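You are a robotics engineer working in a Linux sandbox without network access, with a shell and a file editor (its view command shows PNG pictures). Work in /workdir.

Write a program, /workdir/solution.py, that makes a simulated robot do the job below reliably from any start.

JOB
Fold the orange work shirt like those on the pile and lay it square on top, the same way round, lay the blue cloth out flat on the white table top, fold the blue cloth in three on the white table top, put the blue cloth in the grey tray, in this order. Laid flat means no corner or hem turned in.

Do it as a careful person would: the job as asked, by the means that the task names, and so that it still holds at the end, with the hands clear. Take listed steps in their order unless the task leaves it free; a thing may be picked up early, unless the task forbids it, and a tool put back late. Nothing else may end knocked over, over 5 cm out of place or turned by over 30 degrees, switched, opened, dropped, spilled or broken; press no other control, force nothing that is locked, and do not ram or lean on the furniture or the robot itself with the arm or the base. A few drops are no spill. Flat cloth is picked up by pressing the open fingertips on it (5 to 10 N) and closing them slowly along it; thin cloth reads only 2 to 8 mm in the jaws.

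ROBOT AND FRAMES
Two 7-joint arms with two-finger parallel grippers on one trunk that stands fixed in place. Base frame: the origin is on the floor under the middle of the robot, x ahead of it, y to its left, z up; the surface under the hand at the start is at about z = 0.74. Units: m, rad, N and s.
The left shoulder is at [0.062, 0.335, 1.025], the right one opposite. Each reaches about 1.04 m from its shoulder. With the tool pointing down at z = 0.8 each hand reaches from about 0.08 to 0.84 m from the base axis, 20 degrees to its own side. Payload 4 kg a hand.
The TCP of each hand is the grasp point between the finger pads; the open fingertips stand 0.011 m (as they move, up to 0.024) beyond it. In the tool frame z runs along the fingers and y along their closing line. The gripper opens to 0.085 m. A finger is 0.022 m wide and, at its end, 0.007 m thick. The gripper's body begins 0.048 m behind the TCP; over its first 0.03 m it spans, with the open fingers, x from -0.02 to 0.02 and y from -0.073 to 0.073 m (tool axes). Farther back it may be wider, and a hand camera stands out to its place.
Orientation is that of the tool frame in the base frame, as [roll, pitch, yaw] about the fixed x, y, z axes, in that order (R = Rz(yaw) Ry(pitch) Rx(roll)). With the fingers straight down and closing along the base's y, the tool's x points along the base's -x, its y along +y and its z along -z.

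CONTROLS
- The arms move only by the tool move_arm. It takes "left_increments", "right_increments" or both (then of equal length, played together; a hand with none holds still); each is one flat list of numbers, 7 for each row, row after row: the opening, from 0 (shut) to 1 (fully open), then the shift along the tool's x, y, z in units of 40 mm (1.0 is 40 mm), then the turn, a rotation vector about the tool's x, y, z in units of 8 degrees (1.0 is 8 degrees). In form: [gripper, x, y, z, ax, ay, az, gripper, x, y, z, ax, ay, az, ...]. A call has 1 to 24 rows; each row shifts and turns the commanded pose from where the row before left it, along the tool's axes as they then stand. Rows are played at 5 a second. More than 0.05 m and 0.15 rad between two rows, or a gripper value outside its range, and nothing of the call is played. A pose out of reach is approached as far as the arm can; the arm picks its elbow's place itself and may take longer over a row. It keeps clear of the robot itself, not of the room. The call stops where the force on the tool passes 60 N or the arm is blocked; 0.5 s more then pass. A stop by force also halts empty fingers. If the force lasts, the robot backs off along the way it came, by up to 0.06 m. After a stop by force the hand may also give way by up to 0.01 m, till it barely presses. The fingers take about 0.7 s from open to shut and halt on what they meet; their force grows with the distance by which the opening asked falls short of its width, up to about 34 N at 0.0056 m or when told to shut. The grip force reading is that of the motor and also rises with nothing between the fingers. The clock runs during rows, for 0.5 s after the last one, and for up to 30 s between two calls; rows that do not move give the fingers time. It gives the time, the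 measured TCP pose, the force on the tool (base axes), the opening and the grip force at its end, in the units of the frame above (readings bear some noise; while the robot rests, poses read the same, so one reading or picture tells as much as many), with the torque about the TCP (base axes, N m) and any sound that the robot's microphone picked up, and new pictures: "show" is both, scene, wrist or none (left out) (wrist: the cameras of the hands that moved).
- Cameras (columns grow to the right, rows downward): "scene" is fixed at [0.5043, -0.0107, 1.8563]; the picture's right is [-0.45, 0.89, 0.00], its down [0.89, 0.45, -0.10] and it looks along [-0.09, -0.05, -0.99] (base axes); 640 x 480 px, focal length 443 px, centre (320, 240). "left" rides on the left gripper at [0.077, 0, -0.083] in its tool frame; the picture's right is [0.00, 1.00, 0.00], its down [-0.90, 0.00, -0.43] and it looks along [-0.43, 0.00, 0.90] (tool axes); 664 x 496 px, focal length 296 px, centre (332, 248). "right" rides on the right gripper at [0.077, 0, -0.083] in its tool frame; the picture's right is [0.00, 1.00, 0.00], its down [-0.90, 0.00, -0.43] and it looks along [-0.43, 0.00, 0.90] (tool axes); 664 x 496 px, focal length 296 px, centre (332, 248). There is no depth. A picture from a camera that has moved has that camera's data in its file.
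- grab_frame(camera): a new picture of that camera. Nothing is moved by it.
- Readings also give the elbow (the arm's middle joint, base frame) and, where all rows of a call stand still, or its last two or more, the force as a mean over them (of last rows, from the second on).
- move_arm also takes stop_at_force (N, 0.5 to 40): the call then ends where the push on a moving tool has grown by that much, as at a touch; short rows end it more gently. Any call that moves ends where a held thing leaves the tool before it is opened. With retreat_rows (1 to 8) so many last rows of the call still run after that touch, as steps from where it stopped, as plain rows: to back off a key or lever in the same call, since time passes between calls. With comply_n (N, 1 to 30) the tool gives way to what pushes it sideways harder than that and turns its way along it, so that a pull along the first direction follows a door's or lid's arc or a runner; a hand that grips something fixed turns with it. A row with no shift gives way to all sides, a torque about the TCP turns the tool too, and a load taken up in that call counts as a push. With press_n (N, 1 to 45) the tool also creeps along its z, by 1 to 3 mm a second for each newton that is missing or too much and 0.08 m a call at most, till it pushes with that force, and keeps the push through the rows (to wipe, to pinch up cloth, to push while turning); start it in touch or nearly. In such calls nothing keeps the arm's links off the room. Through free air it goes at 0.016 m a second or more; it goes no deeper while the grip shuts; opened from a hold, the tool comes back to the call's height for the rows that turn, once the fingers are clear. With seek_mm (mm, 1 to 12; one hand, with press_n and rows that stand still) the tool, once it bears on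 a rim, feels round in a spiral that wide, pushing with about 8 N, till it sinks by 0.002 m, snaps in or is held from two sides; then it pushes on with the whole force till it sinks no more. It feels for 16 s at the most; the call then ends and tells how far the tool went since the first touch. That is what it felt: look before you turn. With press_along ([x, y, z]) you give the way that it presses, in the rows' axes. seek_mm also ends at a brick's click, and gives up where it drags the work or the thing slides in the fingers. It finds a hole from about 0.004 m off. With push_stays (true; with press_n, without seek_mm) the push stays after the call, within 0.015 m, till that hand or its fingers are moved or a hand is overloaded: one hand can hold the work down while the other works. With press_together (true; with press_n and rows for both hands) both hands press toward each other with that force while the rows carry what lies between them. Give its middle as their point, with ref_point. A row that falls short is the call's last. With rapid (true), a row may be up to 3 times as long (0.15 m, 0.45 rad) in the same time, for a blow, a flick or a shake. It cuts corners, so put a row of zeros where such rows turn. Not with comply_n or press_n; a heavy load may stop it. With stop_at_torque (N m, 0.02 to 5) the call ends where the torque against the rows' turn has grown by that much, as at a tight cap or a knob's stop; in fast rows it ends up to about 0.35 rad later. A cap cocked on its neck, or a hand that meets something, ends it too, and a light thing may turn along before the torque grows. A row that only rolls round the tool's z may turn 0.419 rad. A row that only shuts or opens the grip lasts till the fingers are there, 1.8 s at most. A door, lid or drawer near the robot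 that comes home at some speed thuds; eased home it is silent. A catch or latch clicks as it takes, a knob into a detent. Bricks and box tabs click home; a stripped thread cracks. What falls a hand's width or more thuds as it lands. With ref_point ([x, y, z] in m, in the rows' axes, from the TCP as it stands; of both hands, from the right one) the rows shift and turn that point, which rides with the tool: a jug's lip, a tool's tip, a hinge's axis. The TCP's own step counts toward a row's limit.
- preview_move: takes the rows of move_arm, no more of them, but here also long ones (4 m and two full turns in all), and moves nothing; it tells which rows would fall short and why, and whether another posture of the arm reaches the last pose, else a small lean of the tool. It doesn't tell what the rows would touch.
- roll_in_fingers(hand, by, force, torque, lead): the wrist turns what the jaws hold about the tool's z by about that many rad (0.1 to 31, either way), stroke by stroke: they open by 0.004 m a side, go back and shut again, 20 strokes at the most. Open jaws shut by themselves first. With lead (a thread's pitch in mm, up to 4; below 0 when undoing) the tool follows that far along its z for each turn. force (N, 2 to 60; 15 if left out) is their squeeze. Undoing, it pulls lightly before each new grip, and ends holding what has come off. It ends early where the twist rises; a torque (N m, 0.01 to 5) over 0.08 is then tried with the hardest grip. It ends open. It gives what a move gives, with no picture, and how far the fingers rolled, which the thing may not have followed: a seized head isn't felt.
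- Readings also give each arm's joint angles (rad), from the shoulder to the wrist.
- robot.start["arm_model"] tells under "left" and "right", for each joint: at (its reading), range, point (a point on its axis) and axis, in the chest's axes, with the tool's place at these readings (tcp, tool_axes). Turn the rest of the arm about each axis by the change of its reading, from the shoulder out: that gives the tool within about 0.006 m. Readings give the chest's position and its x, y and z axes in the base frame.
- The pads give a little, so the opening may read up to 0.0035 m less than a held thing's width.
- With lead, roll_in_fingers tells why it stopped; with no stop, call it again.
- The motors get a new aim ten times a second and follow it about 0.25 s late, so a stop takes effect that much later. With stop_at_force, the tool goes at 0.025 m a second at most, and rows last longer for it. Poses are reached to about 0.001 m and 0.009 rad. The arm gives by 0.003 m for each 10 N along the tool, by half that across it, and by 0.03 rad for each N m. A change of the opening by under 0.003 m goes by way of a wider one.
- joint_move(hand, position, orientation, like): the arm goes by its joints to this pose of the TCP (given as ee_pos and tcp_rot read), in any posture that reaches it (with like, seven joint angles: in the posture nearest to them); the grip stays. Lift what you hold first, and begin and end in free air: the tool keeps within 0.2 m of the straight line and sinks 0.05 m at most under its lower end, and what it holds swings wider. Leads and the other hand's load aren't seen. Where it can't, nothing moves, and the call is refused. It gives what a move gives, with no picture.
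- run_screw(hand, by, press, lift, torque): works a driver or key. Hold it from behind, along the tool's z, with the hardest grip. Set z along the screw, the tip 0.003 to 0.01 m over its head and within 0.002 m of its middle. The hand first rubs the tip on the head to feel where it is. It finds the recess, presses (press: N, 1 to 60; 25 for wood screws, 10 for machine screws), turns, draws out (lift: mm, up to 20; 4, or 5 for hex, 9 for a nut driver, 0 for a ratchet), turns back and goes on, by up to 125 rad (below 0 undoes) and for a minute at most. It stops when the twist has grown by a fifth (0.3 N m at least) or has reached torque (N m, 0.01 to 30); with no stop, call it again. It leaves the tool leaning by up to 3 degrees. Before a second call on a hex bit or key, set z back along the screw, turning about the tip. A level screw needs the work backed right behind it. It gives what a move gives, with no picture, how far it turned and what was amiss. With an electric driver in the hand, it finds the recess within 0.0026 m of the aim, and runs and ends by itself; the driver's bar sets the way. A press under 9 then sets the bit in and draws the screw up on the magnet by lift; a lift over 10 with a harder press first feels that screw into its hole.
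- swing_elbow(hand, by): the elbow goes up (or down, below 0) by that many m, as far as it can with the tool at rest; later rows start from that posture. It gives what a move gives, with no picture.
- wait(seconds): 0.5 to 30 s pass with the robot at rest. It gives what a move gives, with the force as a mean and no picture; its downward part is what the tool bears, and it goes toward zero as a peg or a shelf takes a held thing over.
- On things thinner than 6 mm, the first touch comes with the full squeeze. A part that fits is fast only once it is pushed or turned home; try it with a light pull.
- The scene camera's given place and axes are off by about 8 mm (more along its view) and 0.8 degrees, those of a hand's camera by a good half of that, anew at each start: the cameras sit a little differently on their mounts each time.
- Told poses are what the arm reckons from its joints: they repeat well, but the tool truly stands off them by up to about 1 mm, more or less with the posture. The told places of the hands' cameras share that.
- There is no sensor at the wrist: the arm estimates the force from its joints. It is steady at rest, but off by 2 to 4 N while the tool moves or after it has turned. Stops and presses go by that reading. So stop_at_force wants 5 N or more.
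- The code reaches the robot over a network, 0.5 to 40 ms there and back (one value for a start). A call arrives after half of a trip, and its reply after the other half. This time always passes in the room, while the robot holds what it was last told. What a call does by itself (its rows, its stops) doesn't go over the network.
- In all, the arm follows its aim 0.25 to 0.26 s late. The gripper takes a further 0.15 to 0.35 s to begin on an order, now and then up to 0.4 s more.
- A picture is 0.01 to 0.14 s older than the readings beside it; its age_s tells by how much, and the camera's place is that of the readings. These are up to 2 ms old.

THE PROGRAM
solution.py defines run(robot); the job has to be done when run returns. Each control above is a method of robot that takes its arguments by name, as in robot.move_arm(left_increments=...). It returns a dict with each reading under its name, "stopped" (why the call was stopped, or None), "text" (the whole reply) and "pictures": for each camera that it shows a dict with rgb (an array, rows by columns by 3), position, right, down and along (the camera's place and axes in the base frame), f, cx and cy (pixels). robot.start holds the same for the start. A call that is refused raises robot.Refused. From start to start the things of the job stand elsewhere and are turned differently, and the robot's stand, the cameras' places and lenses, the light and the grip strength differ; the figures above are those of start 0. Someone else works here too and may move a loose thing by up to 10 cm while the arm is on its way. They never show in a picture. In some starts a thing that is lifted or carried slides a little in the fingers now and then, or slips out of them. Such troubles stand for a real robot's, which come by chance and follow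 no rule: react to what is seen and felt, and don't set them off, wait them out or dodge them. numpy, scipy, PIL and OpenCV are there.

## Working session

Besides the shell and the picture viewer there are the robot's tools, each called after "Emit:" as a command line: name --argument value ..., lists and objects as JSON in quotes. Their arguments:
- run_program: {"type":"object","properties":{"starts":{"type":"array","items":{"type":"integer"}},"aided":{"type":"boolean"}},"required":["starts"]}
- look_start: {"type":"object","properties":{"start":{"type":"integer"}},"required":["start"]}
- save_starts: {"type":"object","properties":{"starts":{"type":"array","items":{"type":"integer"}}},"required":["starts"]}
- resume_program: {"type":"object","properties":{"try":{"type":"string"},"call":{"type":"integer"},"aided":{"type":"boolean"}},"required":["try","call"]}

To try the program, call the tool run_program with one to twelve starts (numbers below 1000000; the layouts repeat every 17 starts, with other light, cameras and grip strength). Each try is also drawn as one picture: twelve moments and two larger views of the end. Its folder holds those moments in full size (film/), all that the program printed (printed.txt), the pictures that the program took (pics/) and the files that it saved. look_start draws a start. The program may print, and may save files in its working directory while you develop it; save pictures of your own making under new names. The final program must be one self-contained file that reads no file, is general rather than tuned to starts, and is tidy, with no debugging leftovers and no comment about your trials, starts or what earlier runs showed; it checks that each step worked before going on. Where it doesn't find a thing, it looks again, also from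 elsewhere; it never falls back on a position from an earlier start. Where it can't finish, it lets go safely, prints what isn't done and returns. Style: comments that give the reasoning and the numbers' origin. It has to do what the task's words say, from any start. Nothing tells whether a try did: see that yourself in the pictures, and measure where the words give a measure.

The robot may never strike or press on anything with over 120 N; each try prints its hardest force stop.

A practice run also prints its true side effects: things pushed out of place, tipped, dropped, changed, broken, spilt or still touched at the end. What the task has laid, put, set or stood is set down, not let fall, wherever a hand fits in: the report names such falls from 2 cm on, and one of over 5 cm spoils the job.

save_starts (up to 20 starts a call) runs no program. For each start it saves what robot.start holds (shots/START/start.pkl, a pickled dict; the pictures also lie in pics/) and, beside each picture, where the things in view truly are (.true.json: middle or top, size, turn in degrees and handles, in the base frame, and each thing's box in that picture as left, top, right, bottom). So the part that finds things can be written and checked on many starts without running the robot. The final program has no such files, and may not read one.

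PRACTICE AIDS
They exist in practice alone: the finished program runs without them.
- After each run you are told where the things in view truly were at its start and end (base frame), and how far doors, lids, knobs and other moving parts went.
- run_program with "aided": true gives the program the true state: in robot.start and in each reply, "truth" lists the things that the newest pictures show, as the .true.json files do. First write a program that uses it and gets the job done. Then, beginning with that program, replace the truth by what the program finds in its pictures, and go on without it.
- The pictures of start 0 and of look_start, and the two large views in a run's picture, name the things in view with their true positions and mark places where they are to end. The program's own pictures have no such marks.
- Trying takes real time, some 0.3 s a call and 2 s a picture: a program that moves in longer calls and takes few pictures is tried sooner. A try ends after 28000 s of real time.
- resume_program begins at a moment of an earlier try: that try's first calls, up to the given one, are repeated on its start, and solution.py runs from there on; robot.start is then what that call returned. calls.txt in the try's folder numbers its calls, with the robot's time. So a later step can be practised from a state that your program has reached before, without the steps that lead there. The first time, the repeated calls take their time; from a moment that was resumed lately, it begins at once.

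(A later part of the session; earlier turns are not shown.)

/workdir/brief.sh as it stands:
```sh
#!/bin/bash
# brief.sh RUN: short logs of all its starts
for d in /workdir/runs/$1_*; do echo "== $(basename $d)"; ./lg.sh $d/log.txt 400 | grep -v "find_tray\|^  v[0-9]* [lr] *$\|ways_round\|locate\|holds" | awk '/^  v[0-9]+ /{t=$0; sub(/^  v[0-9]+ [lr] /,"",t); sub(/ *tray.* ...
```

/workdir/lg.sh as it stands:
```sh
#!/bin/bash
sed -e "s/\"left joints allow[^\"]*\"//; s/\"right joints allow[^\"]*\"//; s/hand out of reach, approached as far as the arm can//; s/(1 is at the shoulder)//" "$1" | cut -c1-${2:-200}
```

```bash
cd /workdir; ./brief.sh 077 175 | grep -v "^  v0[1-5]\|survey\|clear_the\|find_fold"
```

```text
== 077_start104
  stroke 0.50>0.00 l[0.559, -0.05, 0.749] gap 3.5 4.5s
  stroke 0.50>0.00 r[0.558, -0.45, 0.743] gap 4.1 5.5s
[60s c17] push_pile (P(0.242,-0.689,1.5),P(0.242,-0.200,0.0))
  stroke 0.55>0.00 l[0.646, -0.054, 0.75] gap 4.1 6.5s
  stroke 0.55>0.00 r[0.644, -0.453, 0.745] gap 5.2 6.1s
[92s c26] lay_on_pile (P(0.629,-0.253,0.0),P(0.229,-0.209,3.3))
  v06 r SHIRT own[[0.475,0.0],[0.459,-0.357],[0.422,-0.451],[0.39,0.031]] neck[0.531,-0.217] ext[[0.485,-0.004],[0.187,0.007],[0.206,-0.46],[0.454,-0.488]] top0.794 slab[0.374
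  !c30 ['stopped in row 9 (left hand): the held thing left the tool; the commanded pose is now the measured one'] [ 0.23  -0.108  0.805] [ 0.45  -0.097  0.805]
[126s c35] fold_side (P(0.220,-0.227,2.1),P(0.229,-0.209,3.3),1)
  v07 r SHIRT own[[0.515,-0.13],[0.487,-0.344],[0.429,-0.412],[0.417,-0.238]] neck[0.534,-0.141] ext[[0.528,-0.031],[0.194,-0.066],[0.227,-0.404],[0.466,-0.441]] top0.815 slab
[130s c37] overhang (.,P(0.229,-0.209,3.3)) -> {1:0.019,-1:0.083,0:0.008}
  stroke 0.85>0.00 l[0.255, -0.311, 0.786] gap 6.7 r[0.474, -0.282, 0.786] gap 7.2 16.3s
[161s c43] fold_side (P(0.234,-0.164,6.2),P(0.229,-0.209,3.3),-1)
  v08 r SHIRT own[[0.514,-0.13],[0.485,-0.23],[0.392,-0.166],[0.418,-0.238]] neck[0.53,-0.2] ext[[0.508,-0.049],[0.192,-0.086],[0.216,-0.349],[0.515,-0.336]] top0.826 slab[0.3
[167s c45] overhang (.,P(0.229,-0.209,3.3)) -> {1:0.003,-1:0.002,0:-0.007}
[167s c45] overhang (.,P(0.229,-0.209,3.3)) -> {1:0.003,-1:0.002,0:-0.007}
[202s c58] push_pile (P(0.229,-0.209,3.3),P(0.242,-0.689,1.5))
  v09 r SHIRT own[[0.531,-0.615],[0.501,-0.714],[0.408,-0.648],[0.433,-0.721]] neck[0.547,-0.685] ext[[0.526,-0.533],[0.211,-0.566],[0.23,-0.829],[0.529,-0.821]] top0.825 slab
  v10 l [[0.287,0.232],[0.334,0.155],[0.341,0.035],[0.502,0.137]] top0.794 open0.44
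[218s c67] Cloth(P(0.390,0.170,23.8) sh 0.450 size 0.187 0.222 dent 0.061 miss 0.058 [1.4, 1.0] False)
  !c69 ['left : row 7 (row 7: joint 3, 5 at its end (1 is at the sho'] [0.45  0.148 0.872] [ 0.451 -0.42   0.983]
  !c73 ['left : row 5 (row 5: joint 3, 5 at its end (1 is at the sho'] [0.449 0.238 0.93 ] [ 0.438 -0.254  1.014]
[240s c77] Cloth(P(0.391,0.170,23.4) sh 0.449 size 0.188 0.222 dent 0.064 miss 0.059 [1.3, 0.7] False)
  !c78 ['left : row 7 (row 7: joint 3, 5 at its end (1 is at the sho'] [0.446 0.148 0.872] [ 0.45  -0.419  0.982]
  !c82 ['left : row 5 (row 5: joint 3, 5 at its end (1 is at the sho'] [0.446 0.238 0.929] [ 0.438 -0.256  1.013]
[259s c86] Cloth(P(0.392,0.170,23.2) sh 0.449 size 0.188 0.222 dent 0.064 miss 0.059 [1.4, 0.8, 2.9] False)
  !c87 ['left : row 12 (row 12: joint 3, 5 at its end (1 is at the s'] [0.303 0.21  0.869] [0.352 0.032 0.855]
  !c90 ['left : row 3 (row 3: joint 3, 5 at its end (1 is at the sho'] [0.302 0.27  0.903] [0.352 0.032 0.903]
[273s c94] Cloth(P(0.392,0.170,23.2) sh 0.449 size 0.188 0.222 dent 0.064 miss 0.059 [1.0, 0.9, 2.8] False)
  !c95 ['left : row 7 (row 7: joint 3, 5 at its end (1 is at the sho'] [0.446 0.15  0.872] [ 0.449 -0.42   0.983]
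  !c99 ['left : row 5 (row 5: joint 3, 5 at its end (1 is at the sho'] [0.446 0.24  0.929] [ 0.438 -0.256  1.014]
[292s c103] Cloth(P(0.391,0.170,23.5) sh 0.450 size 0.188 0.223 dent 0.064 miss 0.059 [1.3, 0.9] False)
  !c104 ['left : row 7 (row 7: joint 3, 5 at its end (1 is at the sho'] [0.446 0.148 0.872] [ 0.45  -0.419  0.981]
  !c108 ['left : row 5 (row 5: joint 3, 5 at its end (1 is at the sho'] [0.447 0.238 0.93 ] [ 0.439 -0.255  1.014]
[311s c112] Cloth(P(0.392,0.170,23.2) sh 0.449 size 0.188 0.223 dent 0.064 miss 0.059 [1.3, 1.0] False)
  !c113 ['left : row 7 (row 7: joint 3, 5 at its end (1 is at the sho'] [0.446 0.147 0.872] [ 0.451 -0.42   0.984]
  !c117 ['left : row 5 (row 5: joint 3, 5 at its end (1 is at the sho'] [0.446 0.248 0.933] [ 0.44  -0.256  1.014]
[330s c121] Cloth(P(0.392,0.170,23.2) sh 0.449 size 0.188 0.222 dent 0.064 miss 0.060 [1.2, 0.9, 2.8] False)
  !c122 ['left : row 12 (row 12: joint 3, 5 at its end (1 is at the s'] [0.305 0.21  0.869] [0.354 0.033 0.856]
  !c125 ['left : row 3 (row 3: joint 3, 5 at its end (1 is at the sho'] [0.303 0.271 0.902] [0.355 0.033 0.903]
[344s c129] Cloth(P(0.392,0.170,23.4) sh 0.450 size 0.188 0.222 dent 0.064 miss 0.059 [1.3, 1.0, 3.0] False)
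  !c130 ['left : row 7 (row 7: joint 3, 5 at its end (1 is at the sho'] [0.446 0.147 0.872] [ 0.449 -0.42   0.983]
  !c134 ['left : row 5 (row 5: joint 3, 5 at its end (1 is at the sho'] [0.447 0.238 0.929] [ 0.439 -0.254  1.014]
[362s c138] Cloth(P(0.391,0.170,23.3) sh 0.449 size 0.188 0.222 dent 0.064 miss 0.059 [1.5, 0.8, 2.7] False)
  !c139 ['left : row 7 (row 7: joint 3, 5 at its end (1 is at the sho'] [0.446 0.148 0.872] [ 0.451 -0.42   0.984]
  !c143 ['left : row 5 (row 5: joint 3, 5 at its end (1 is at the sho'] [0.447 0.238 0.93 ] [ 0.44  -0.254  1.015]
[379s c147] Cloth(P(0.391,0.170,23.4) sh 0.449 size 0.188 0.223 dent 0.064 miss 0.059 [1.5, 0.9, 2.9] False)
  !c148 ['left : row 12 (row 12: joint 3, 5 at its end (1 is at the s'] [0.304 0.21  0.868] [0.354 0.032 0.852]
  !c151 ['left : row 3 (row 3: joint 3, 5 at its end (1 is at the sho'] [0.303 0.27  0.903] [0.354 0.032 0.903]
[393s c155] Cloth(P(0.392,0.170,23.2) sh 0.450 size 0.188 0.222 dent 0.064 miss 0.059 [1.3, 1.1, 2.7] False)
  !c156 ['left : row 7 (row 7: joint 3, 5 at its end (1 is at the sho'] [0.439 0.148 0.879] [ 0.45  -0.42   0.983]
  !c160 ['left : row 5 (row 5: joint 3, 5 at its end (1 is at the sho'] [0.441 0.239 0.93 ] [ 0.44  -0.254  1.014]
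[412s c164] Cloth(P(0.392,0.170,23.2) sh 0.451 size 0.188 0.223 dent 0.064 miss 0.059 [1.4, 1.3, 2.9] False)
  !c165 ['left : row 7 (row 7: joint 3, 5 at its end (1 is at the sho'] [0.447 0.148 0.872] [ 0.449 -0.419  0.984]
  !c169 ['left : row 5 (row 5: joint 3, 5 at its end (1 is at the sho'] [0.447 0.238 0.93 ] [ 0.44  -0.255  1.015]
[431s c173] Cloth(P(0.392,0.170,23.2) sh 0.450 size 0.188 0.222 dent 0.064 miss 0.059 [1.4, 1.0, 2.7] False)
  !c174 ['left : row 12 (row 12: joint 3, 5 at its end (1 is at the s'] [0.304 0.209 0.869] [0.354 0.032 0.854]
  !c177 ['left : row 3 (row 3: joint 3, 5 at its end (1 is at the sho'] [0.303 0.27  0.903] [0.355 0.032 0.903]
[445s c181] Cloth(P(0.391,0.170,23.5) sh 0.450 size 0.188 0.222 dent 0.064 miss 0.059 [1.6, 0.8] False)
  !c182 ['left : row 7 (row 7: joint 3, 5 at its end (1 is at the sho'] [0.446 0.147 0.871] [ 0.45  -0.42   0.983]
  !c186 ['left : row 5 (row 5: joint 3, 5 at its end (1 is at the sho'] [0.446 0.238 0.929] [ 0.437 -0.256  1.014]
[464s c190] Cloth(P(0.392,0.170,23.4) sh 0.450 size 0.188 0.222 dent 0.063 miss 0.059 [1.6, 0.9] False)
  !c191 ['left : row 7 (row 7: joint 3, 5 at its end (1 is at the sho'] [0.446 0.148 0.872] [ 0.448 -0.419  0.983]
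  !c195 ['left : row 5 (row 5: joint 3, 5 at its end (1 is at the sho'] [0.446 0.238 0.929] [ 0.437 -0.256  1.014]
[483s c199] Cloth(P(0.392,0.171,23.2) sh 0.450 size 0.188 0.223 dent 0.064 miss 0.059 [1.1, 0.8] False)
  !c200 ['left : row 7 (row 7: joint 3, 5 at its end (1 is at the sho'] [0.445 0.148 0.872] [ 0.451 -0.419  0.982]
  !c204 ['left : row 5 (row 5: joint 3, 5 at its end (1 is at the sho'] [0.446 0.239 0.929] [ 0.439 -0.255  1.014]
[502s c208] Cloth(P(0.391,0.170,23.4) sh 0.450 size 0.188 0.223 dent 0.064 miss 0.059 [1.5, 0.9] False)
  !c209 ['left : row 7 (row 7: joint 3, 5 at its end (1 is at the sho'] [0.446 0.147 0.872] [ 0.451 -0.418  0.982]
  !c213 ['left : row 5 (row 5: joint 3, 5 at its end (1 is at the sho'] [0.447 0.238 0.929] [ 0.439 -0.255  1.013]
[521s c217] Cloth(P(0.391,0.170,23.5) sh 0.449 size 0.188 0.223 dent 0.064 miss 0.059 [1.3, 0.9] False)
  stroke 0.42>0.00 r[0.358, 0.077, 0.742] gap 2.3 6.7s
  stroke 0.00>0.42 r[0.432, -0.192, 0.742] gap 36.0 8.4s
[553s c223] hang_by_point ()
  v47 r [[0.505,0.104],[0.455,-0.055],[0.44,-0.234],[0.496,-0.083]] top0.773 open0.39 
[558s c225] Cloth(P(0.454,-0.059,-17.4) sh 0.384 size 0.337 0.119 dent 0.012 miss 0.032 [3.0, 2.5, 2.8] False)
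[569s c229] wipe r [[0.42, -0.04], [0.33, -0.06], [0.3, -0.15], [0.37, -0.22], [0.45, -0.28], [0.48, -0.29]]
  v48 r [[0.295,-0.333],[0.442,-0.26],[0.595,-0.149],[0.345,-0.073]] top0.762 open0.75 
[574s c231] Cloth(P(0.439,-0.229,-14.0) sh 0.782 size 0.267 0.260 dent 0.016 miss 0.089 [1.6, 1.2, 1.0] False)
[590s c237] wipe r [[0.36, -0.09], [0.31, -0.01], [0.26, 0.08]]
  v49 r [[0.193,-0.16],[0.359,-0.1],[0.503,0.02],[0.25,0.101]] top0.77 open0.79 
[592s c239] Cloth(P(0.340,-0.061,-15.8) sh 0.811 size 0.265 0.264 dent 0.013 miss 0.085 [1.3, 1.5, 0.8] False)
[600s c242] wipe r [[0.37, -0.12], [0.42, -0.21], [0.49, -0.28], [0.53, -0.32]]
  v50 r [[0.346,-0.367],[0.501,-0.298],[0.632,-0.16],[0.374,-0.103]] top0.764 open0.78 
[602s c244] Cloth(P(0.478,-0.256,-10.8) sh 0.817 size 0.264 0.263 dent 0.015 miss 0.073 [0.7, 2.4, 1.2, 0.7] False)
[609s c247] wipe r [[0.39, -0.12], [0.33, -0.04], [0.29, 0.02]]
  v51 r [[0.246,-0.222],[0.412,-0.158],[0.541,-0.02],[0.283,0.043]] top0.767 open0.81 
[612s c249] Cloth(P(0.384,-0.113,-11.9) sh 0.822 size 0.266 0.264 dent 0.015 miss 0.082 [1.5, 1.3, 0.7] False)
  stroke 0.42>0.00 l[0.289, -0.007, 0.743] gap 2.3 r[0.26, -0.176, 0.745] gap 7.5 3.3s
  stroke 0.00>0.42 r[0.258, -0.192, 0.743] gap 36.5 3.4s
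  stroke 0.38>0.00 r[0.261, -0.179, 0.744] gap 2.3 3.1s
  stroke 0.00>0.42 l[0.354, 0.044, 0.741] gap 36.5 r[0.354, -0.166, 0.741] gap 36.8 3.4s
[640s c257] hang_by_hem ((C(0.283,0.042,0.7),C(0.244,-0.222,1.5)))
  v52 r [[0.338,-0.178],[0.551,-0.144],[0.595,0.068,0.745],[0.338,0.074]] top0.767 open0.93 
[643s c259] Cloth(P(0.466,-0.051,0.0) sh 0.971 size 0.261 0.264 dent 0.015 miss 0.030 [1.3, 2.3, 1.6] False)
[650s c262] wipe r [[0.55, -0.16], [0.62, -0.23]]
  v53 r [[0.406,-0.253],[0.641,-0.208],[0.641,0.027],[0.381,0.003]] top0.753 open0.99 
[653s c264] Cloth(P(0.524,-0.114,5.7) sh 1.030 size 0.267 0.270 dent 0.010 miss 0.023 [1.3, 2.6, 1.9, 1.3] False)
[662s c268] wipe l [[0.4, -0.01], [0.35, 0.04]]
  v54 r [[0.352,-0.208],[0.593,-0.172],[0.592,0.069],[0.327,0.054]] top0.752 open1.0 
[666s c270] Cloth(P(0.470,-0.067,4.5) sh 1.039 size 0.268 0.267 dent 0.003 miss 0.016 [1.3, 1.7, 1.7] False)
[675s c274] wipe l [[0.57, 0.05], [0.63, 0.11]]
  v55 r [[0.391,-0.149],[0.633,-0.123],[0.643,0.122],[0.378,0.11]] top0.753 open1.0 
[679s c276] Cloth(P(0.514,-0.014,2.1) sh 1.040 size 0.268 0.268 dent 0.004 miss 0.017 [1.3, 1.6, 1.4] False)
[685s c279] wipe r [[0.41, -0.13], [0.35, -0.18]]
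  v56 r [[0.337,-0.201],[0.582,-0.172],[0.592,0.072],[0.327,0.064]] top0.752 open1.0 
[690s c283] Cloth(P(0.464,-0.063,1.9) sh 1.048 size 0.268 0.268 dent 0.003 miss 0.018 [1.0, 1.5, 1.2] False)
  stroke 0.42>0.00 l[0.378, 0.055, 0.743] gap 2.9 r[0.546, 0.062, 0.743] gap 2.3 3.3s
  stroke 0.00>0.42 l[0.597, 0.042, 0.742] gap 36.8 r[0.595, -0.163, 0.742] gap 36.5 3.4s
[711s c288] hang_by_hem ((C(0.590,0.073,1.5),C(0.328,0.064,1.2)))
  v58 r [[0.359,0.077],[0.393,-0.148],[0.594,-0.138],[0.613,0.068]] top0.766 open0.87 
[715s c290] Cloth(P(0.481,-0.049,-0.9) sh 0.911 size 0.251 0.261 dent 0.010 miss 0.030 [1.2, 1.2, 1.1] False)
[725s c294] wipe l [[0.59, 0.05], [0.66, 0.12], [0.68, 0.14]]
  !c295 ['left : row 3 (row 3: joint 7 at its end (1 is at the should'] [0.681 0.143 0.838] [ 0.45  -0.42   0.984]
  v59 l [[0.435,0.16],[0.448,-0.087],[0.678,-0.073],[0.7,0.156]] top0.757 open0.99
[744s c299] Cloth(P(0.567,0.033,-0.7) sh 1.077 size 0.273 0.275 dent 0.004 miss 0.021 [2.0, 1.3, 1.3] False)
[754s c303] wipe r [[0.68, -0.06], [0.75, -0.1]]
real 1780
== 077_start113
  stroke 0.50>0.00 l[0.561, -0.044, 0.749] gap 7.2 10.1s
  stroke 0.50>0.00 r[0.556, -0.441, 0.743] gap 8.3 10.0s
[70s c17] push_pile (P(0.243,-0.683,0.7),P(0.243,-0.200,0.0))
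  stroke 0.55>0.00 l[0.647, -0.052, 0.75] gap 4.3 6.1s
  stroke 0.55>0.00 r[0.638, -0.45, 0.745] gap 6.5 10.2s
[106s c26] lay_on_pile (P(0.627,-0.250,-1.2),P(0.235,-0.202,2.2))
  v06 r SHIRT own[[0.505,0.018],[0.509,-0.442],[0.437,-0.459],[0.373,0.024]] neck[0.547,-0.197] ext[[0.505,0.018],[0.192,0.008],[0.22,-0.452],[0.468,-0.491]] top0.8 slab[0.379
  stroke 0.85>0.00 l[0.234, -0.092, 0.787] gap 7.2 r[0.455, -0.08, 0.787] gap 7.9 12.0s
[137s c34] fold_side (P(0.236,-0.214,3.6),P(0.235,-0.202,2.2),1)
  v07 r SHIRT own[[0.504,-0.162],[0.515,-0.394],[0.426,-0.43],[0.41,-0.248]] neck[0.547,-0.143] ext[[0.536,-0.033],[0.212,-0.055],[0.223,-0.405],[0.467,-0.445]] top0.814 slab[
[142s c36] overhang (.,P(0.235,-0.202,2.2)) -> {1:0.020,-1:0.086,0:0.011}
  stroke 0.85>0.00 l[0.256, -0.303, 0.786] gap 8.3 r[0.473, -0.287, 0.786] gap 7.9 12.7s
[169s c42] fold_side (P(0.241,-0.154,2.5),P(0.235,-0.202,2.2),-1)
  v08 r SHIRT own[[0.505,-0.162],[0.497,-0.218],[0.407,-0.143],[0.414,-0.25]] neck[0.542,-0.189] ext[[0.517,-0.051],[0.211,-0.076],[0.208,-0.334],[0.526,-0.337]] top0.825 slab
[174s c44] overhang (.,P(0.235,-0.202,2.2)) -> {1:0.002,-1:-0.005,0:0.001}
[174s c44] overhang (.,P(0.235,-0.202,2.2)) -> {1:0.002,-1:-0.005,0:0.001}
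[202s c54] push_pile (P(0.235,-0.202,2.2),P(0.243,-0.683,0.7))
  v09 r SHIRT own[[0.516,-0.641],[0.506,-0.697],[0.417,-0.62],[0.422,-0.726]] neck[0.551,-0.669] ext[[0.53,-0.53],[0.223,-0.548],[0.214,-0.807],[0.534,-0.817]] top0.825 slab[0
  v10 l [[0.287,0.232],[0.334,0.155],[0.342,0.034],[0.502,0.137]] top0.794 open0.43
[220s c63] Cloth(P(0.387,0.158,23.8) sh 0.428 size 0.183 0.218 dent 0.061 miss 0.058 [1.4, 0.9] False)
  !c65 ['left : row 7 (row 7: joint 3, 5 at its end (1 is at the sho'] [0.438 0.136 0.88 ] [ 0.451 -0.422  0.983]
  !c69 ['left : row 4 (row 4: joint 3, 5 at its end (1 is at the sho'] [0.443 0.23  0.93 ] [ 0.442 -0.291  1.01 ]
[243s c73] Cloth(P(0.388,0.158,23.4) sh 0.427 size 0.183 0.217 dent 0.062 miss 0.058 [3.0, 1.1, 0.9, 2.2] False)
  !c74 ['left : row 7 (row 7: joint 3, 5 at its end (1 is at the sho'] [0.434 0.142 0.88 ] [ 0.45  -0.42   0.983]
  !c78 ['left : row 4 (row 4: joint 3, 5 at its end (1 is at the sho'] [0.438 0.234 0.93 ] [ 0.443 -0.29   1.008]
[263s c82] Cloth(P(0.388,0.158,23.7) sh 0.428 size 0.183 0.217 dent 0.061 miss 0.057 [2.8, 1.3, 1.0] False)
  !c83 ['left : row 7 (row 7: joint 3, 5 at its end (1 is at the sho'] [0.434 0.141 0.88 ] [ 0.45  -0.419  0.982]
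  !c87 ['left : row 4 (row 4: joint 3, 5 at its end (1 is at the sho'] [0.438 0.234 0.929] [ 0.441 -0.291  1.008]
[282s c91] Cloth(P(0.388,0.158,23.4) sh 0.428 size 0.183 0.218 dent 0.062 miss 0.058 [2.9, 1.3, 0.9] False)
  !c92 ['left : row 7 (row 7: joint 3, 5 at its end (1 is at the sho'] [0.436 0.141 0.88 ] [ 0.45  -0.42   0.983]
  !c96 ['left : row 4 (row 4: joint 3, 5 at its end (1 is at the sho'] [0.439 0.234 0.929] [ 0.443 -0.289  1.01 ]
[300s c100] Cloth(P(0.388,0.158,23.5) sh 0.427 size 0.183 0.217 dent 0.061 miss 0.057 [2.5, 1.2, 1.0, 2.1] False)
  stroke 0.42>0.00 r[0.357, 0.068, 0.743] gap 7.6 9.5s
  stroke 0.00>0.42 r[0.431, -0.222, 0.74] gap 37.4 3.9s
[329s c106] hang_by_point ()
  v21 r [[0.527,0.08],[0.495,-0.101],[0.43,-0.259,0.752],[0.482,-0.148]] top0.778 open0.47 
[332s c108] Cloth(P(0.490,-0.087,-4.8) sh 0.457 size 0.349 0.130 dent 0.016 miss 0.038 [1.3] False)
< truncated lines 159-409 >
....97 
[1578s c594] Cloth(P(0.477,-0.106,3.0) sh 1.022 size 0.270 0.268 dent 0.004 miss 0.031 [0.9, 0.6, 2.8, 1.2] False)
[1584s c597] wipe r [[0.37, -0.23], [0.31, -0.31]]
  v114 r [[0.266,-0.071,0.746],[0.525,-0.043],[0.552,-0.304,0.752],[0.295,-0.331,0.748]] top0.752 open0.99 
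[1588s c601] Cloth(P(0.413,-0.181,5.1) sh 1.039 size 0.268 0.268 dent 0.004 miss 0.008 [1.2, 0.5, 1.8, 0.8] True)
[1598s c605] wipe l [[0.51, -0.06], [0.57, 0.03], [0.59, 0.05]]
  v116 r [[0.337,0.025,0.746],[0.599,0.058],[0.626,-0.205,0.751],[0.368,-0.236,0.75]] top0.751 open1.0 
[1601s c607] Cloth(P(0.485,-0.083,5.7) sh 1.051 size 0.269 0.270 dent 0.003 miss 0.006 [1.1, 0.9, 1.5, 1.1] True)
  stroke 0.42>0.00 l[0.503, 0.04, 0.743] gap 2.5 r[0.527, -0.201, 0.743] gap 2.5 3.4s
  stroke 0.00>0.22 l[0.353, 0.031, 0.744] gap 18.7 r[0.375, -0.223, 0.745] gap 18.4 2.5s
[1614s c611] fold_in_three ()
  v117 r [[0.352,0.021],[0.424,0.032,0.749],[0.446,-0.228,0.752],[0.353,-0.236,0.744]] top0.764 open0.34 
[1620s c615] Cloth(P(0.400,-0.097,0.3) sh 0.344 size 0.091 0.275 dent 0.006 miss 0.007 [1.7, 2.2, 2.7, 1.6] False)
[1623s c617] loading_spot (P(0.772,0.318,59.0)) -> [0.697, 0.293, 0.74]
[1637s c625] slide_tray (P(0.772,0.318,59.0),[0.697, 0.293, 0.74]) -> P(0.700,0.286,59.0)
[1641s c627] Cloth(P(0.399,-0.097,0.7) sh 0.345 size 0.091 0.274 dent 0.006 miss 0.007 [1.6, 2.0, 2.7, 1.1] False)
  stroke 0.90>0.00 l[0.398, -0.004, 0.745] gap 12.2 r[0.403, -0.19, 0.744] gap 7.9 10.1s
  v122 l [[0.765,0.387,0.833],[0.767,0.389,0.868],[0.654,0.173,0.84],[0.627,0.194,0.814]] top0.891 open0.13 
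  stroke 0.00>0.90 l[0.75, 0.368, 0.737] gap 77.8 5.9s
  stroke 0.00>0.90 r[0.651, 0.205, 0.739] gap 78.1 5.6s
[1690s c641] put_in_tray (P(0.399,-0.097,90.7),P(0.700,0.286,59.0))
  v124 l [[0.798,0.357,0.754],[0.781,0.375,0.764],[0.663,0.15,0.756],[0.59,0.23,0.75]] top0.769 open0.35 
[1692s c643] Cloth(P(0.690,0.279,-33.7) sh 0.367 size 0.272 0.108 dent 0.020 miss 0.013 [1.3, 2.3, 1.2, 2.9] False)
  v127 l [[0.875,0.385,0.754],[0.858,0.403,0.765],[0.739,0.179,0.756],[0.666,0.259,0.75]] top0.769 open0.35 tray[0.775,0.322]59.0
[1709s c656] slide_tray (P(0.700,0.286,59.0),[0.772, 0.318, 0.74]) -> P(0.776,0.314,58.0)
real 3958
== 077_start116
  stroke 0.50>0.00 l[0.556, 0.049, 0.748] gap 3.5 5.3s
  stroke 0.50>0.00 r[0.551, -0.349, 0.743] gap 5.1 10.1s
[63s c17] push_pile (P(0.240,-0.591,1.5),P(0.240,-0.200,0.0))
  stroke 0.55>0.00 l[0.64, -0.035, 0.749] gap 4.1 5.3s
  stroke 0.55>0.00 r[0.631, -0.435, 0.745] gap 3.5 6.3s
[94s c26] lay_on_pile (P(0.621,-0.234,-0.9),P(0.229,-0.210,2.9))
  v06 r SHIRT own[[0.468,0.012],[0.493,-0.415],[0.442,-0.456],[0.371,0.036]] neck[0.552,-0.191] ext[[0.425,0.068],[0.19,0.009],[0.221,-0.448],[0.473,-0.492]] top0.798 slab[0.3
  !c30 ['stopped in row 8 (right hand): the held thing left the tool; the commanded pose is now the measured one'] [ 0.239 -0.106  0.803] [ 0.461 -0.083  0.802]
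  stroke 0.93>0.00 l[0.235, -0.109, 0.786] gap 6.5 7.9s
[138s c37] fold_side (P(0.238,-0.225,5.4),P(0.229,-0.210,2.9),1)
  v07 r SHIRT own[[0.484,-0.151],[0.469,-0.384],[0.403,-0.421],[0.402,-0.246]] neck[0.539,-0.146] ext[[0.524,-0.028],[0.197,-0.048],[0.193,-0.386],[0.437,-0.443]] top0.814 sla
[144s c41] overhang (.,P(0.229,-0.210,2.9)) -> {1:0.016,-1:0.076,0:-0.001}
  !c42 ['left : row 15 (row 15: the arm would meet the other arm; sh'] [ 0.238 -0.112  0.9  ] [ 0.46  -0.288  0.881]
[179s c52] push_pile (P(0.229,-0.210,2.9),P(0.240,-0.591,1.5))
real 981
== 077_start122
  stroke 0.50>0.00 l[0.604, -0.102, 0.749] gap 2.7 5.2s
  stroke 0.50>0.00 r[0.603, -0.5, 0.743] gap 6.5 8.9s
[65s c17] push_pile (P(0.287,-0.741,1.4),P(0.287,-0.200,0.0))
  stroke 0.55>0.00 l[0.677, -0.102, 0.751] gap 5.6 10.2s
  stroke 0.55>0.00 r[0.677, -0.5, 0.744] gap 5.3 9.7s
[104s c26] lay_on_pile (P(0.662,-0.302,-0.2),P(0.275,-0.211,3.7))
  v06 r SHIRT own[[0.539,0.009],[0.534,-0.44],[0.492,-0.458],[0.474,0.037]] neck[0.598,-0.209] ext[[0.481,0.064],[0.235,-0.004],[0.263,-0.457],[0.509,-0.477]] top0.797 slab[0.
  stroke 0.85>0.00 l[0.274, -0.114, 0.786] gap 6.0 r[0.495, -0.095, 0.785] gap 7.1 10.1s
[132s c34] fold_side (P(0.276,-0.231,3.7),P(0.275,-0.211,3.7),1)
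  v07 r SHIRT own[[0.558,-0.134],[0.545,-0.395],[0.488,-0.455],[0.474,-0.246]] neck[0.592,-0.151] ext[[0.576,-0.029],[0.249,-0.059],[0.259,-0.402],[0.496,-0.459]] top0.819 sla
[136s c36] overhang (.,P(0.275,-0.211,3.7)) -> {1:0.020,-1:0.096,0:0.009}
  !c38 ['stopped in row 13 (left hand): the held thing left the tool; the commanded pose is now the measured one'] [ 0.295 -0.309  0.808] [ 0.515 -0.287  0.807]
[166s c43] fold_side (P(0.277,-0.161,3.7),P(0.275,-0.211,3.7),-1)
  v08 r SHIRT own[[0.559,-0.137],[0.531,-0.228],[0.45,-0.151],[0.476,-0.246]] neck[0.588,-0.199] ext[[0.561,-0.042],[0.245,-0.09],[0.248,-0.347],[0.571,-0.342]] top0.826 slab[
[172s c45] overhang (.,P(0.275,-0.211,3.7)) -> {1:0.003,-1:0.001,0:0.001}
[172s c45] overhang (.,P(0.275,-0.211,3.7)) -> {1:0.003,-1:0.001,0:0.001}
[198s c55] push_pile (P(0.275,-0.211,3.7),P(0.287,-0.741,1.4))
  v09 r SHIRT own[[0.582,-0.672],[0.552,-0.762],[0.473,-0.684],[0.497,-0.779]] neck[0.611,-0.733] ext[[0.585,-0.576],[0.268,-0.62],[0.266,-0.876],[0.593,-0.877]] top0.827 slab
  v10 l [[0.337,0.182],[0.384,0.105],[0.383,-0.016],[0.548,0.084]] top0.792 open0.43
[211s c63] Cloth(P(0.407,0.112,36.6) sh 0.402 size 0.181 0.206 dent 0.040 miss 0.051 [2.4, 1.2, 1.0] False)
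[225s c68] wipe l [[0.51, 0.09], [0.59, 0.05], [0.59, -0.05], [0.51, -0.11], [0.43, -0.16], [0.41, -0.18]]
  v13 r [[0.635,-0.144],[0.56,0.108],[0.314,0.034],[0.375,-0.198]] top0.76 open0.96 
[230s c70] Cloth(P(0.469,-0.052,15.4) sh 1.001 size 0.266 0.265 dent 0.018 miss 0.014 [0.9, 1.0, 1.4, 0.9] False)
[236s c73] wipe r [[0.61, -0.13], [0.67, -0.17]]
  v14 r [[0.698,-0.18],[0.618,0.073],[0.371,0.005],[0.44,-0.245]] top0.746 open1.0 
[240s c75] Cloth(P(0.529,-0.087,15.4) sh 1.032 size 0.267 0.266 dent 0.003 miss 0.009 [1.0, 0.9, 1.5, 1.0] True)
  stroke 0.42>0.00 l[0.525, 0.035, 0.743] gap 1.5 r[0.588, -0.195, 0.742] gap 1.2 3.3s
  stroke 0.00>0.22 l[0.379, 0.004, 0.745] gap 18.9 r[0.447, -0.239, 0.744] gap 19.2 2.5s
[253s c79] fold_in_three ()
  v15 r [[0.516,-0.24],[0.443,0.012],[0.369,-0.007],[0.427,-0.252]] top0.771 open0.34 
[258s c81] Cloth(P(0.436,-0.122,13.7) sh 0.340 size 0.088 0.281 dent 0.005 miss 0.009 [0.9, 1.6, 1.1, 0.9] False)
[260s c83] loading_spot (P(0.705,0.323,138.0)) -> [0.554, 0.172, 0.74]
[273s c90] slide_tray (P(0.705,0.323,138.0),[0.554, 0.172, 0.74]) -> P(0.556,0.169,138.0)
[276s c92] Cloth(P(0.437,-0.121,13.4) sh 0.338 size 0.089 0.281 dent 0.005 miss 0.009 [2.7, 1.2, 0.9, 1.3] False)
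  stroke 0.90>0.00 l[0.418, -0.03, 0.745] gap 10.0 r[0.46, -0.216, 0.744] gap 5.6 9.7s
  !c98 ['right : row 15 (row 15: the arm would meet the other arm; s'] [0.479 0.219 0.878] [0.603 0.073 0.879]
  v19 l [[0.641,0.053,0.751],[0.465,0.242,0.745],[0.454,0.238,0.745],[0.615,0.039,0.745]] top0.792 open0.23 tray[0.561,0.161]137.0
  v20 l [[0.787,0.202,0.751],[0.622,0.395,0.745],[0.59,0.379,0.745],[0.765,0.192,0.745]] top0.793 open0.25 tray[0.714,0.313]135.0
[332s c110] slide_tray (P(0.551,0.165,136.0),[0.704, 0.322, 0.74]) -> P(0.700,0.314,135.0)
[340s c116] Cloth(P(0.679,0.297,40.9) sh 0.235 size 0.071 0.272 dent 0.012 miss 0.009 [1.2, 2.3, 1.9, 2.6] False)
  stroke 0.42>0.00 l[0.737, 0.213, 0.75] gap 32.5 36.9s
  stroke 0.00>0.42 l[0.6, -0.194, 0.742] gap 36.4 23.1s
[413s c121] hang_by_point ()
  v23 r [[0.798,0.196,0.75],[0.647,0.409,0.745],[0.609,0.385,0.745],[0.789,0.205,0.745]] top0.791 open0.26 tray[0.736,0.323]132.0
[422s c125] Cloth(P(0.703,0.303,39.0) sh 0.243 size 0.069 0.274 dent 0.006 miss 0.013 [1.8, 2.9, 2.3, 1.3] False)
  stroke 0.42>0.00 l[0.757, 0.215, 0.749] gap 4.4 11.3s
  stroke 0.00>0.42 l[0.594, -0.193, 0.747] gap 35.5 4.7s
[450s c130] hang_by_point ()
  v25 r [[0.647,-0.211,0.764],[0.561,0.032,0.745],[0.496,0.005,0.745],[0.652,-0.2,0.745]] top0.786 open0.3 tray[0.608,-0.078]122.0
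[455s c132] Cloth(P(0.586,-0.099,31.6) sh 0.298 size 0.088 0.281 dent 0.007 miss 0.020 [2.5, 0.8] False)
[463s c135] wipe r [[0.5, -0.01], [0.41, -0.03], [0.34, -0.11], [0.3, -0.17]]
  v26 r [[0.54,-0.221,0.759],[0.312,-0.09,0.745],[0.28,-0.157,0.745],[0.534,-0.209,0.745]] top0.785 open0.31 tray[0.43,-0.152]161.0
[468s c139] Cloth(P(0.413,-0.176,-19.8) sh 0.327 size 0.092 0.284 dent 0.008 miss 0.018 [1.7] False)
  stroke 0.42>0.00 r[0.505, -0.242, 0.747] gap 4.8 13.2s
  stroke 0.00>0.42 r[0.639, -0.149, 0.745] gap 36.7 3.3s
[496s c144] hang_by_point ()
  v28 r [[0.695,-0.128,0.754],[0.518,0.066,0.745],[0.465,0.019,0.745],[0.69,-0.11,0.745]] top0.775 open0.33 tray[0.596,-0.036]147.0
[498s c146] Cloth(P(0.580,-0.052,-40.6) sh 0.339 size 0.094 0.279 dent 0.008 miss 0.010 [1.8, 2.6, 1.7] False)
[511s c150] wipe r [[0.47, 0.0], [0.38, -0.02], [0.34, -0.11], [0.4, -0.19], [0.5, -0.18], [0.6, -0.17], [0.68, -0.16]]
  v29 r [[0.701,-0.089,0.756],[0.598,-0.19,0.746],[0.665,-0.18,0.745],[0.699,-0.089,0.745]] top0.812 open0.2 tray[0.542,-0.123]-176.0
[518s c154] Cloth(P(0.633,-0.134,3.3) sh 0.203 size 0.142 0.115 dent 0.015 miss 0.023 [2.0, 1.9] False)
[536s c159] wipe l [[0.68, -0.09], [0.74, -0.01], [0.72, 0.08], [0.62, 0.1], [0.55, 0.04], [0.48, -0.03], [0.4, -0.1], [0.37, -0.13]]
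  v31 r [[0.352,-0.102,0.755],[0.532,-0.113,0.745],[0.489,-0.063,0.745],[0.361,-0.106,0.745]] top0.818 open0.24 tray[0.498,-0.061]-142.0
[542s c163] Cloth(P(0.439,-0.125,20.4) sh 0.243 size 0.184 0.115 dent 0.023 miss 0.031 [1.9, 2.0, 2.1] False)
[555s c167] wipe r [[0.46, -0.08], [0.46, 0.02], [0.55, 0.06], [0.63, 0.0], [0.7, -0.07], [0.72, -0.08]]
  v33 l [[0.515,-0.081,0.752],[0.651,-0.117,0.751],[0.71,-0.1,0.745],[0.529,-0.085,0.745]] top0.783 open0.27 tray[0.594,-0.062]-163.0
[559s c169] Cloth(P(0.618,-0.050,-8.0) sh 0.264 size 0.111 0.222 dent 0.048 miss 0.029 [2.1, 1.3, 2.5] False)
[572s c173] wipe r [[0.65, -0.09], [0.58, -0.15], [0.49, -0.11], [0.45, -0.02], [0.41, 0.07]]
  v34 r [[0.375,0.133,0.783],[0.378,0.075,0.753],[0.379,0.013,0.746],[0.38,0.087,0.745]] top0.81 open0.19 tray[0.499,0.021]-179.0
[579s c177] Cloth(P(0.419,0.072,14.2) sh 0.193 size 0.115 0.146 dent 0.013 miss 0.035 [1.4, 2.7, 2.2] False)
  stroke 0.42>0.00 l[0.399, 0.106, 0.744] gap 4.4 8.5s
  stroke 0.00>0.42 l[0.461, 0.05, 0.746] gap 35.5 4.5s
[605s c182] hang_by_point ()
  v36 r [[0.444,0.078,0.76],[0.476,-0.126,0.746],[0.528,-0.072],[0.446,-0.002,0.751]] top0.796 open0.29 tray[0.5,0.011]-176.0
[609s c184] Cloth(P(0.493,-0.026,28.3) sh 0.315 size 0.129 0.238 dent 0.024 miss 0.034 [2.9] False)
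[622s c188] wipe r [[0.43, -0.0], [0.33, -0.03], [0.3, -0.12], [0.37, -0.19], [0.46, -0.19], [0.56, -0.17], [0.66, -0.16], [0.69, -0.15]]
  v37 r [[0.584,-0.143,0.745],[0.786,-0.125],[0.786,-0.027],[0.659,-0.153,0.749]] top0.788 open0.3 tray[0.691,-0.017]-117.0
[630s c192] Cloth(P(0.702,-0.098,27.7) sh 0.301 size 0.258 0.114 dent 0.045 miss 0.030 [2.8, 2.1, 1.3] False)
[645s c196] wipe r [[0.76, -0.1], [0.82, -0.18], [0.8, -0.28], [0.71, -0.3], [0.63, -0.24], [0.55, -0.17], [0.48, -0.1], [0.41, -0.03], [0.37, 0.0]]
  v39 r [[0.598,0.038],[0.341,0.014,0.746],[0.374,-0.115],[0.618,-0.202,0.755]] top0.781 open0.71 
[650s c200] Cloth(P(0.485,-0.091,4.2) sh 0.775 size 0.285 0.242 dent 0.007 miss 0.089 [2.3, 2.1, 1.4] False)
[656s c203] wipe r [[0.48, -0.14], [0.42, -0.22], [0.38, -0.28]]
  v41 r [[0.576,-0.074,0.75],[0.331,-0.027,0.746],[0.278,-0.266],[0.531,-0.3,0.744]] top0.772 open0.86 
[661s c207] Cloth(P(0.422,-0.178,-12.1) sh 0.918 size 0.269 0.253 dent 0.020 miss 0.028 [1.0, 1.3, 1.5, 0.8] False)
[670s c211] wipe l [[0.55, -0.09], [0.63, -0.02], [0.66, 0.01]]
  v43 r [[0.684,0.029,0.746],[0.427,0.059,0.746],[0.391,-0.196],[0.65,-0.201]] top0.772 open0.89 tray[0.745,-0.026]-112.0
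[674s c213] Cloth(P(0.533,-0.086,-7.5) sh 0.932 size 0.270 0.263 dent 0.031 miss 0.032 [0.7, 1.3, 1.6, 1.6] False)
[681s c216] wipe r [[0.62, -0.19], [0.71, -0.23], [0.76, -0.25]]
  v44 r [[0.619,-0.1],[0.463,-0.096,0.746],[0.543,-0.346],[0.787,-0.249,0.744]] top0.798 open0.69 
[684s c218] Cloth(P(0.618,-0.180,18.6) sh 0.714 size 0.266 0.264 dent 0.035 miss 0.115 [0.6, 1.0, 1.0, 1.6] False)
  stroke 0.42>0.00 l[0.48, -0.136, 0.743] gap 1.5 r[0.535, -0.299, 0.742] gap 2.4 3.4s
  stroke 0.00>0.42 l[0.399, 0.026, 0.741] gap 35.5 r[0.4, -0.18, 0.741] gap 36.7 3.3s
[704s c223] hang_by_hem ((C(0.456,-0.094,1.6),C(0.538,-0.344,0.6)))
  v45 r [[0.64,0.057],[0.387,0.049],[0.391,-0.214],[0.647,-0.189,0.754]] top0.783 open0.93 
[708s c225] Cloth(P(0.513,-0.079,1.8) sh 1.004 size 0.270 0.263 dent 0.008 miss 0.017 [0.7, 2.4, 1.1, 1.8] False)
[717s c229] wipe l [[0.4, 0.03], [0.35, 0.08]]
  v46 r [[0.595,0.095],[0.331,0.1],[0.332,-0.166],[0.594,-0.167,0.745]] top0.748 open0.99
[723s c233] Cloth(P(0.459,-0.034,-0.0) sh 1.042 size 0.268 0.269 dent 0.003 miss 0.009 [0.6, 1.2, 0.8, 1.5] True)
  stroke 0.42>0.00 l[0.487, 0.086, 0.743] gap 0.0 r[0.49, -0.156, 0.742] gap 0.0 3.8s
  stroke 0.00>0.42 l[0.502, 0.086, 0.742] gap 35.5 r[0.505, -0.156, 0.741] gap 36.0 3.4s
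  stroke 0.38>0.00 l[0.489, 0.086, 0.743] gap 0.0 r[0.489, -0.157, 0.742] gap 0.0 3.1s
  stroke 0.00>0.38 l[0.503, 0.086, 0.742] gap 32.8 r[0.503, -0.157, 0.741] gap 32.5 3.1s
  stroke 0.48>0.00 l[0.486, 0.086, 0.743] gap 2.4 r[0.485, -0.157, 0.742] gap 4.1 3.5s
  stroke 0.00>0.48 r[0.502, -0.156, 0.74] gap 40.8 3.6s
  stroke 0.54>0.00 r[0.484, -0.156, 0.742] gap 2.4 3.7s
  stroke 0.00>0.22 l[0.341, 0.091, 0.745] gap 18.9 r[0.343, -0.161, 0.744] gap 19.2 2.5s
[763s c246] fold_in_three ()
  v48 r [[0.411,0.102,0.745],[0.308,0.098],[0.32,-0.166],[0.413,-0.16,0.756]] top0.756 open0.39
[767s c248] Cloth(P(0.359,-0.031,2.5) sh 0.403 size 0.103 0.274 dent 0.003 miss 0.006 [1.5, 1.1, 0.9, 2.1] False)
[778s c256] loading_spot (P(0.736,-0.015,69.0)) -> [0.661, -0.015, 0.74]
[793s c263] slide_tray (P(0.736,-0.015,69.0),[0.661, -0.015, 0.74]) -> P(0.650,-0.015,69.0)
[797s c265] Cloth(P(0.360,-0.031,2.1) sh 0.403 size 0.103 0.273 dent 0.004 miss 0.007 [1.7, 1.2, 0.7, 2.5] False)
  stroke 0.90>0.00 l[0.36, 0.062, 0.744] gap 8.0 r[0.363, -0.126, 0.743] gap 6.8 15.3s
  v55 l [[0.713,0.102,0.846],[0.68,0.112,0.842],[0.592,-0.133,0.857],[0.621,-0.144,0.853]] top0.893 open0.15 
  stroke 0.00>0.90 l[0.685, 0.073, 0.737] gap 77.2 r[0.618, -0.105, 0.736] gap 76.8 6.7s
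  !c277 ['stopped in row 3 (left hand): the held thing left the tool; the commanded pose is now the measured one'] [0.684 0.063 0.8  ] [ 0.451 -0.42   0.983]
[847s c279] put_in_tray (P(0.360,-0.031,92.1),P(0.650,-0.015,69.0))
  v57 r [[0.749,0.086,0.755],[0.658,0.119,0.747],[0.564,-0.123,0.746],[0.653,-0.157,0.759]] top0.759 open0.39 
[852s c281] Cloth(P(0.652,-0.020,-21.4) sh 0.415 size 0.275 0.106 dent 0.003 miss 0.008 [1.5, 0.6, 1.5, 1.4] False)
  v60 l [[0.826,0.091,0.755],[0.735,0.124,0.747],[0.642,-0.119,0.746],[0.731,-0.152,0.759]] top0.759 open0.39 tray[0.736,-0.018]-111.0
[874s c294] slide_tray (P(0.650,-0.015,69.0),[0.736, -0.015, 0.74]) -> P(0.732,-0.006,69.0)
real 2528
```

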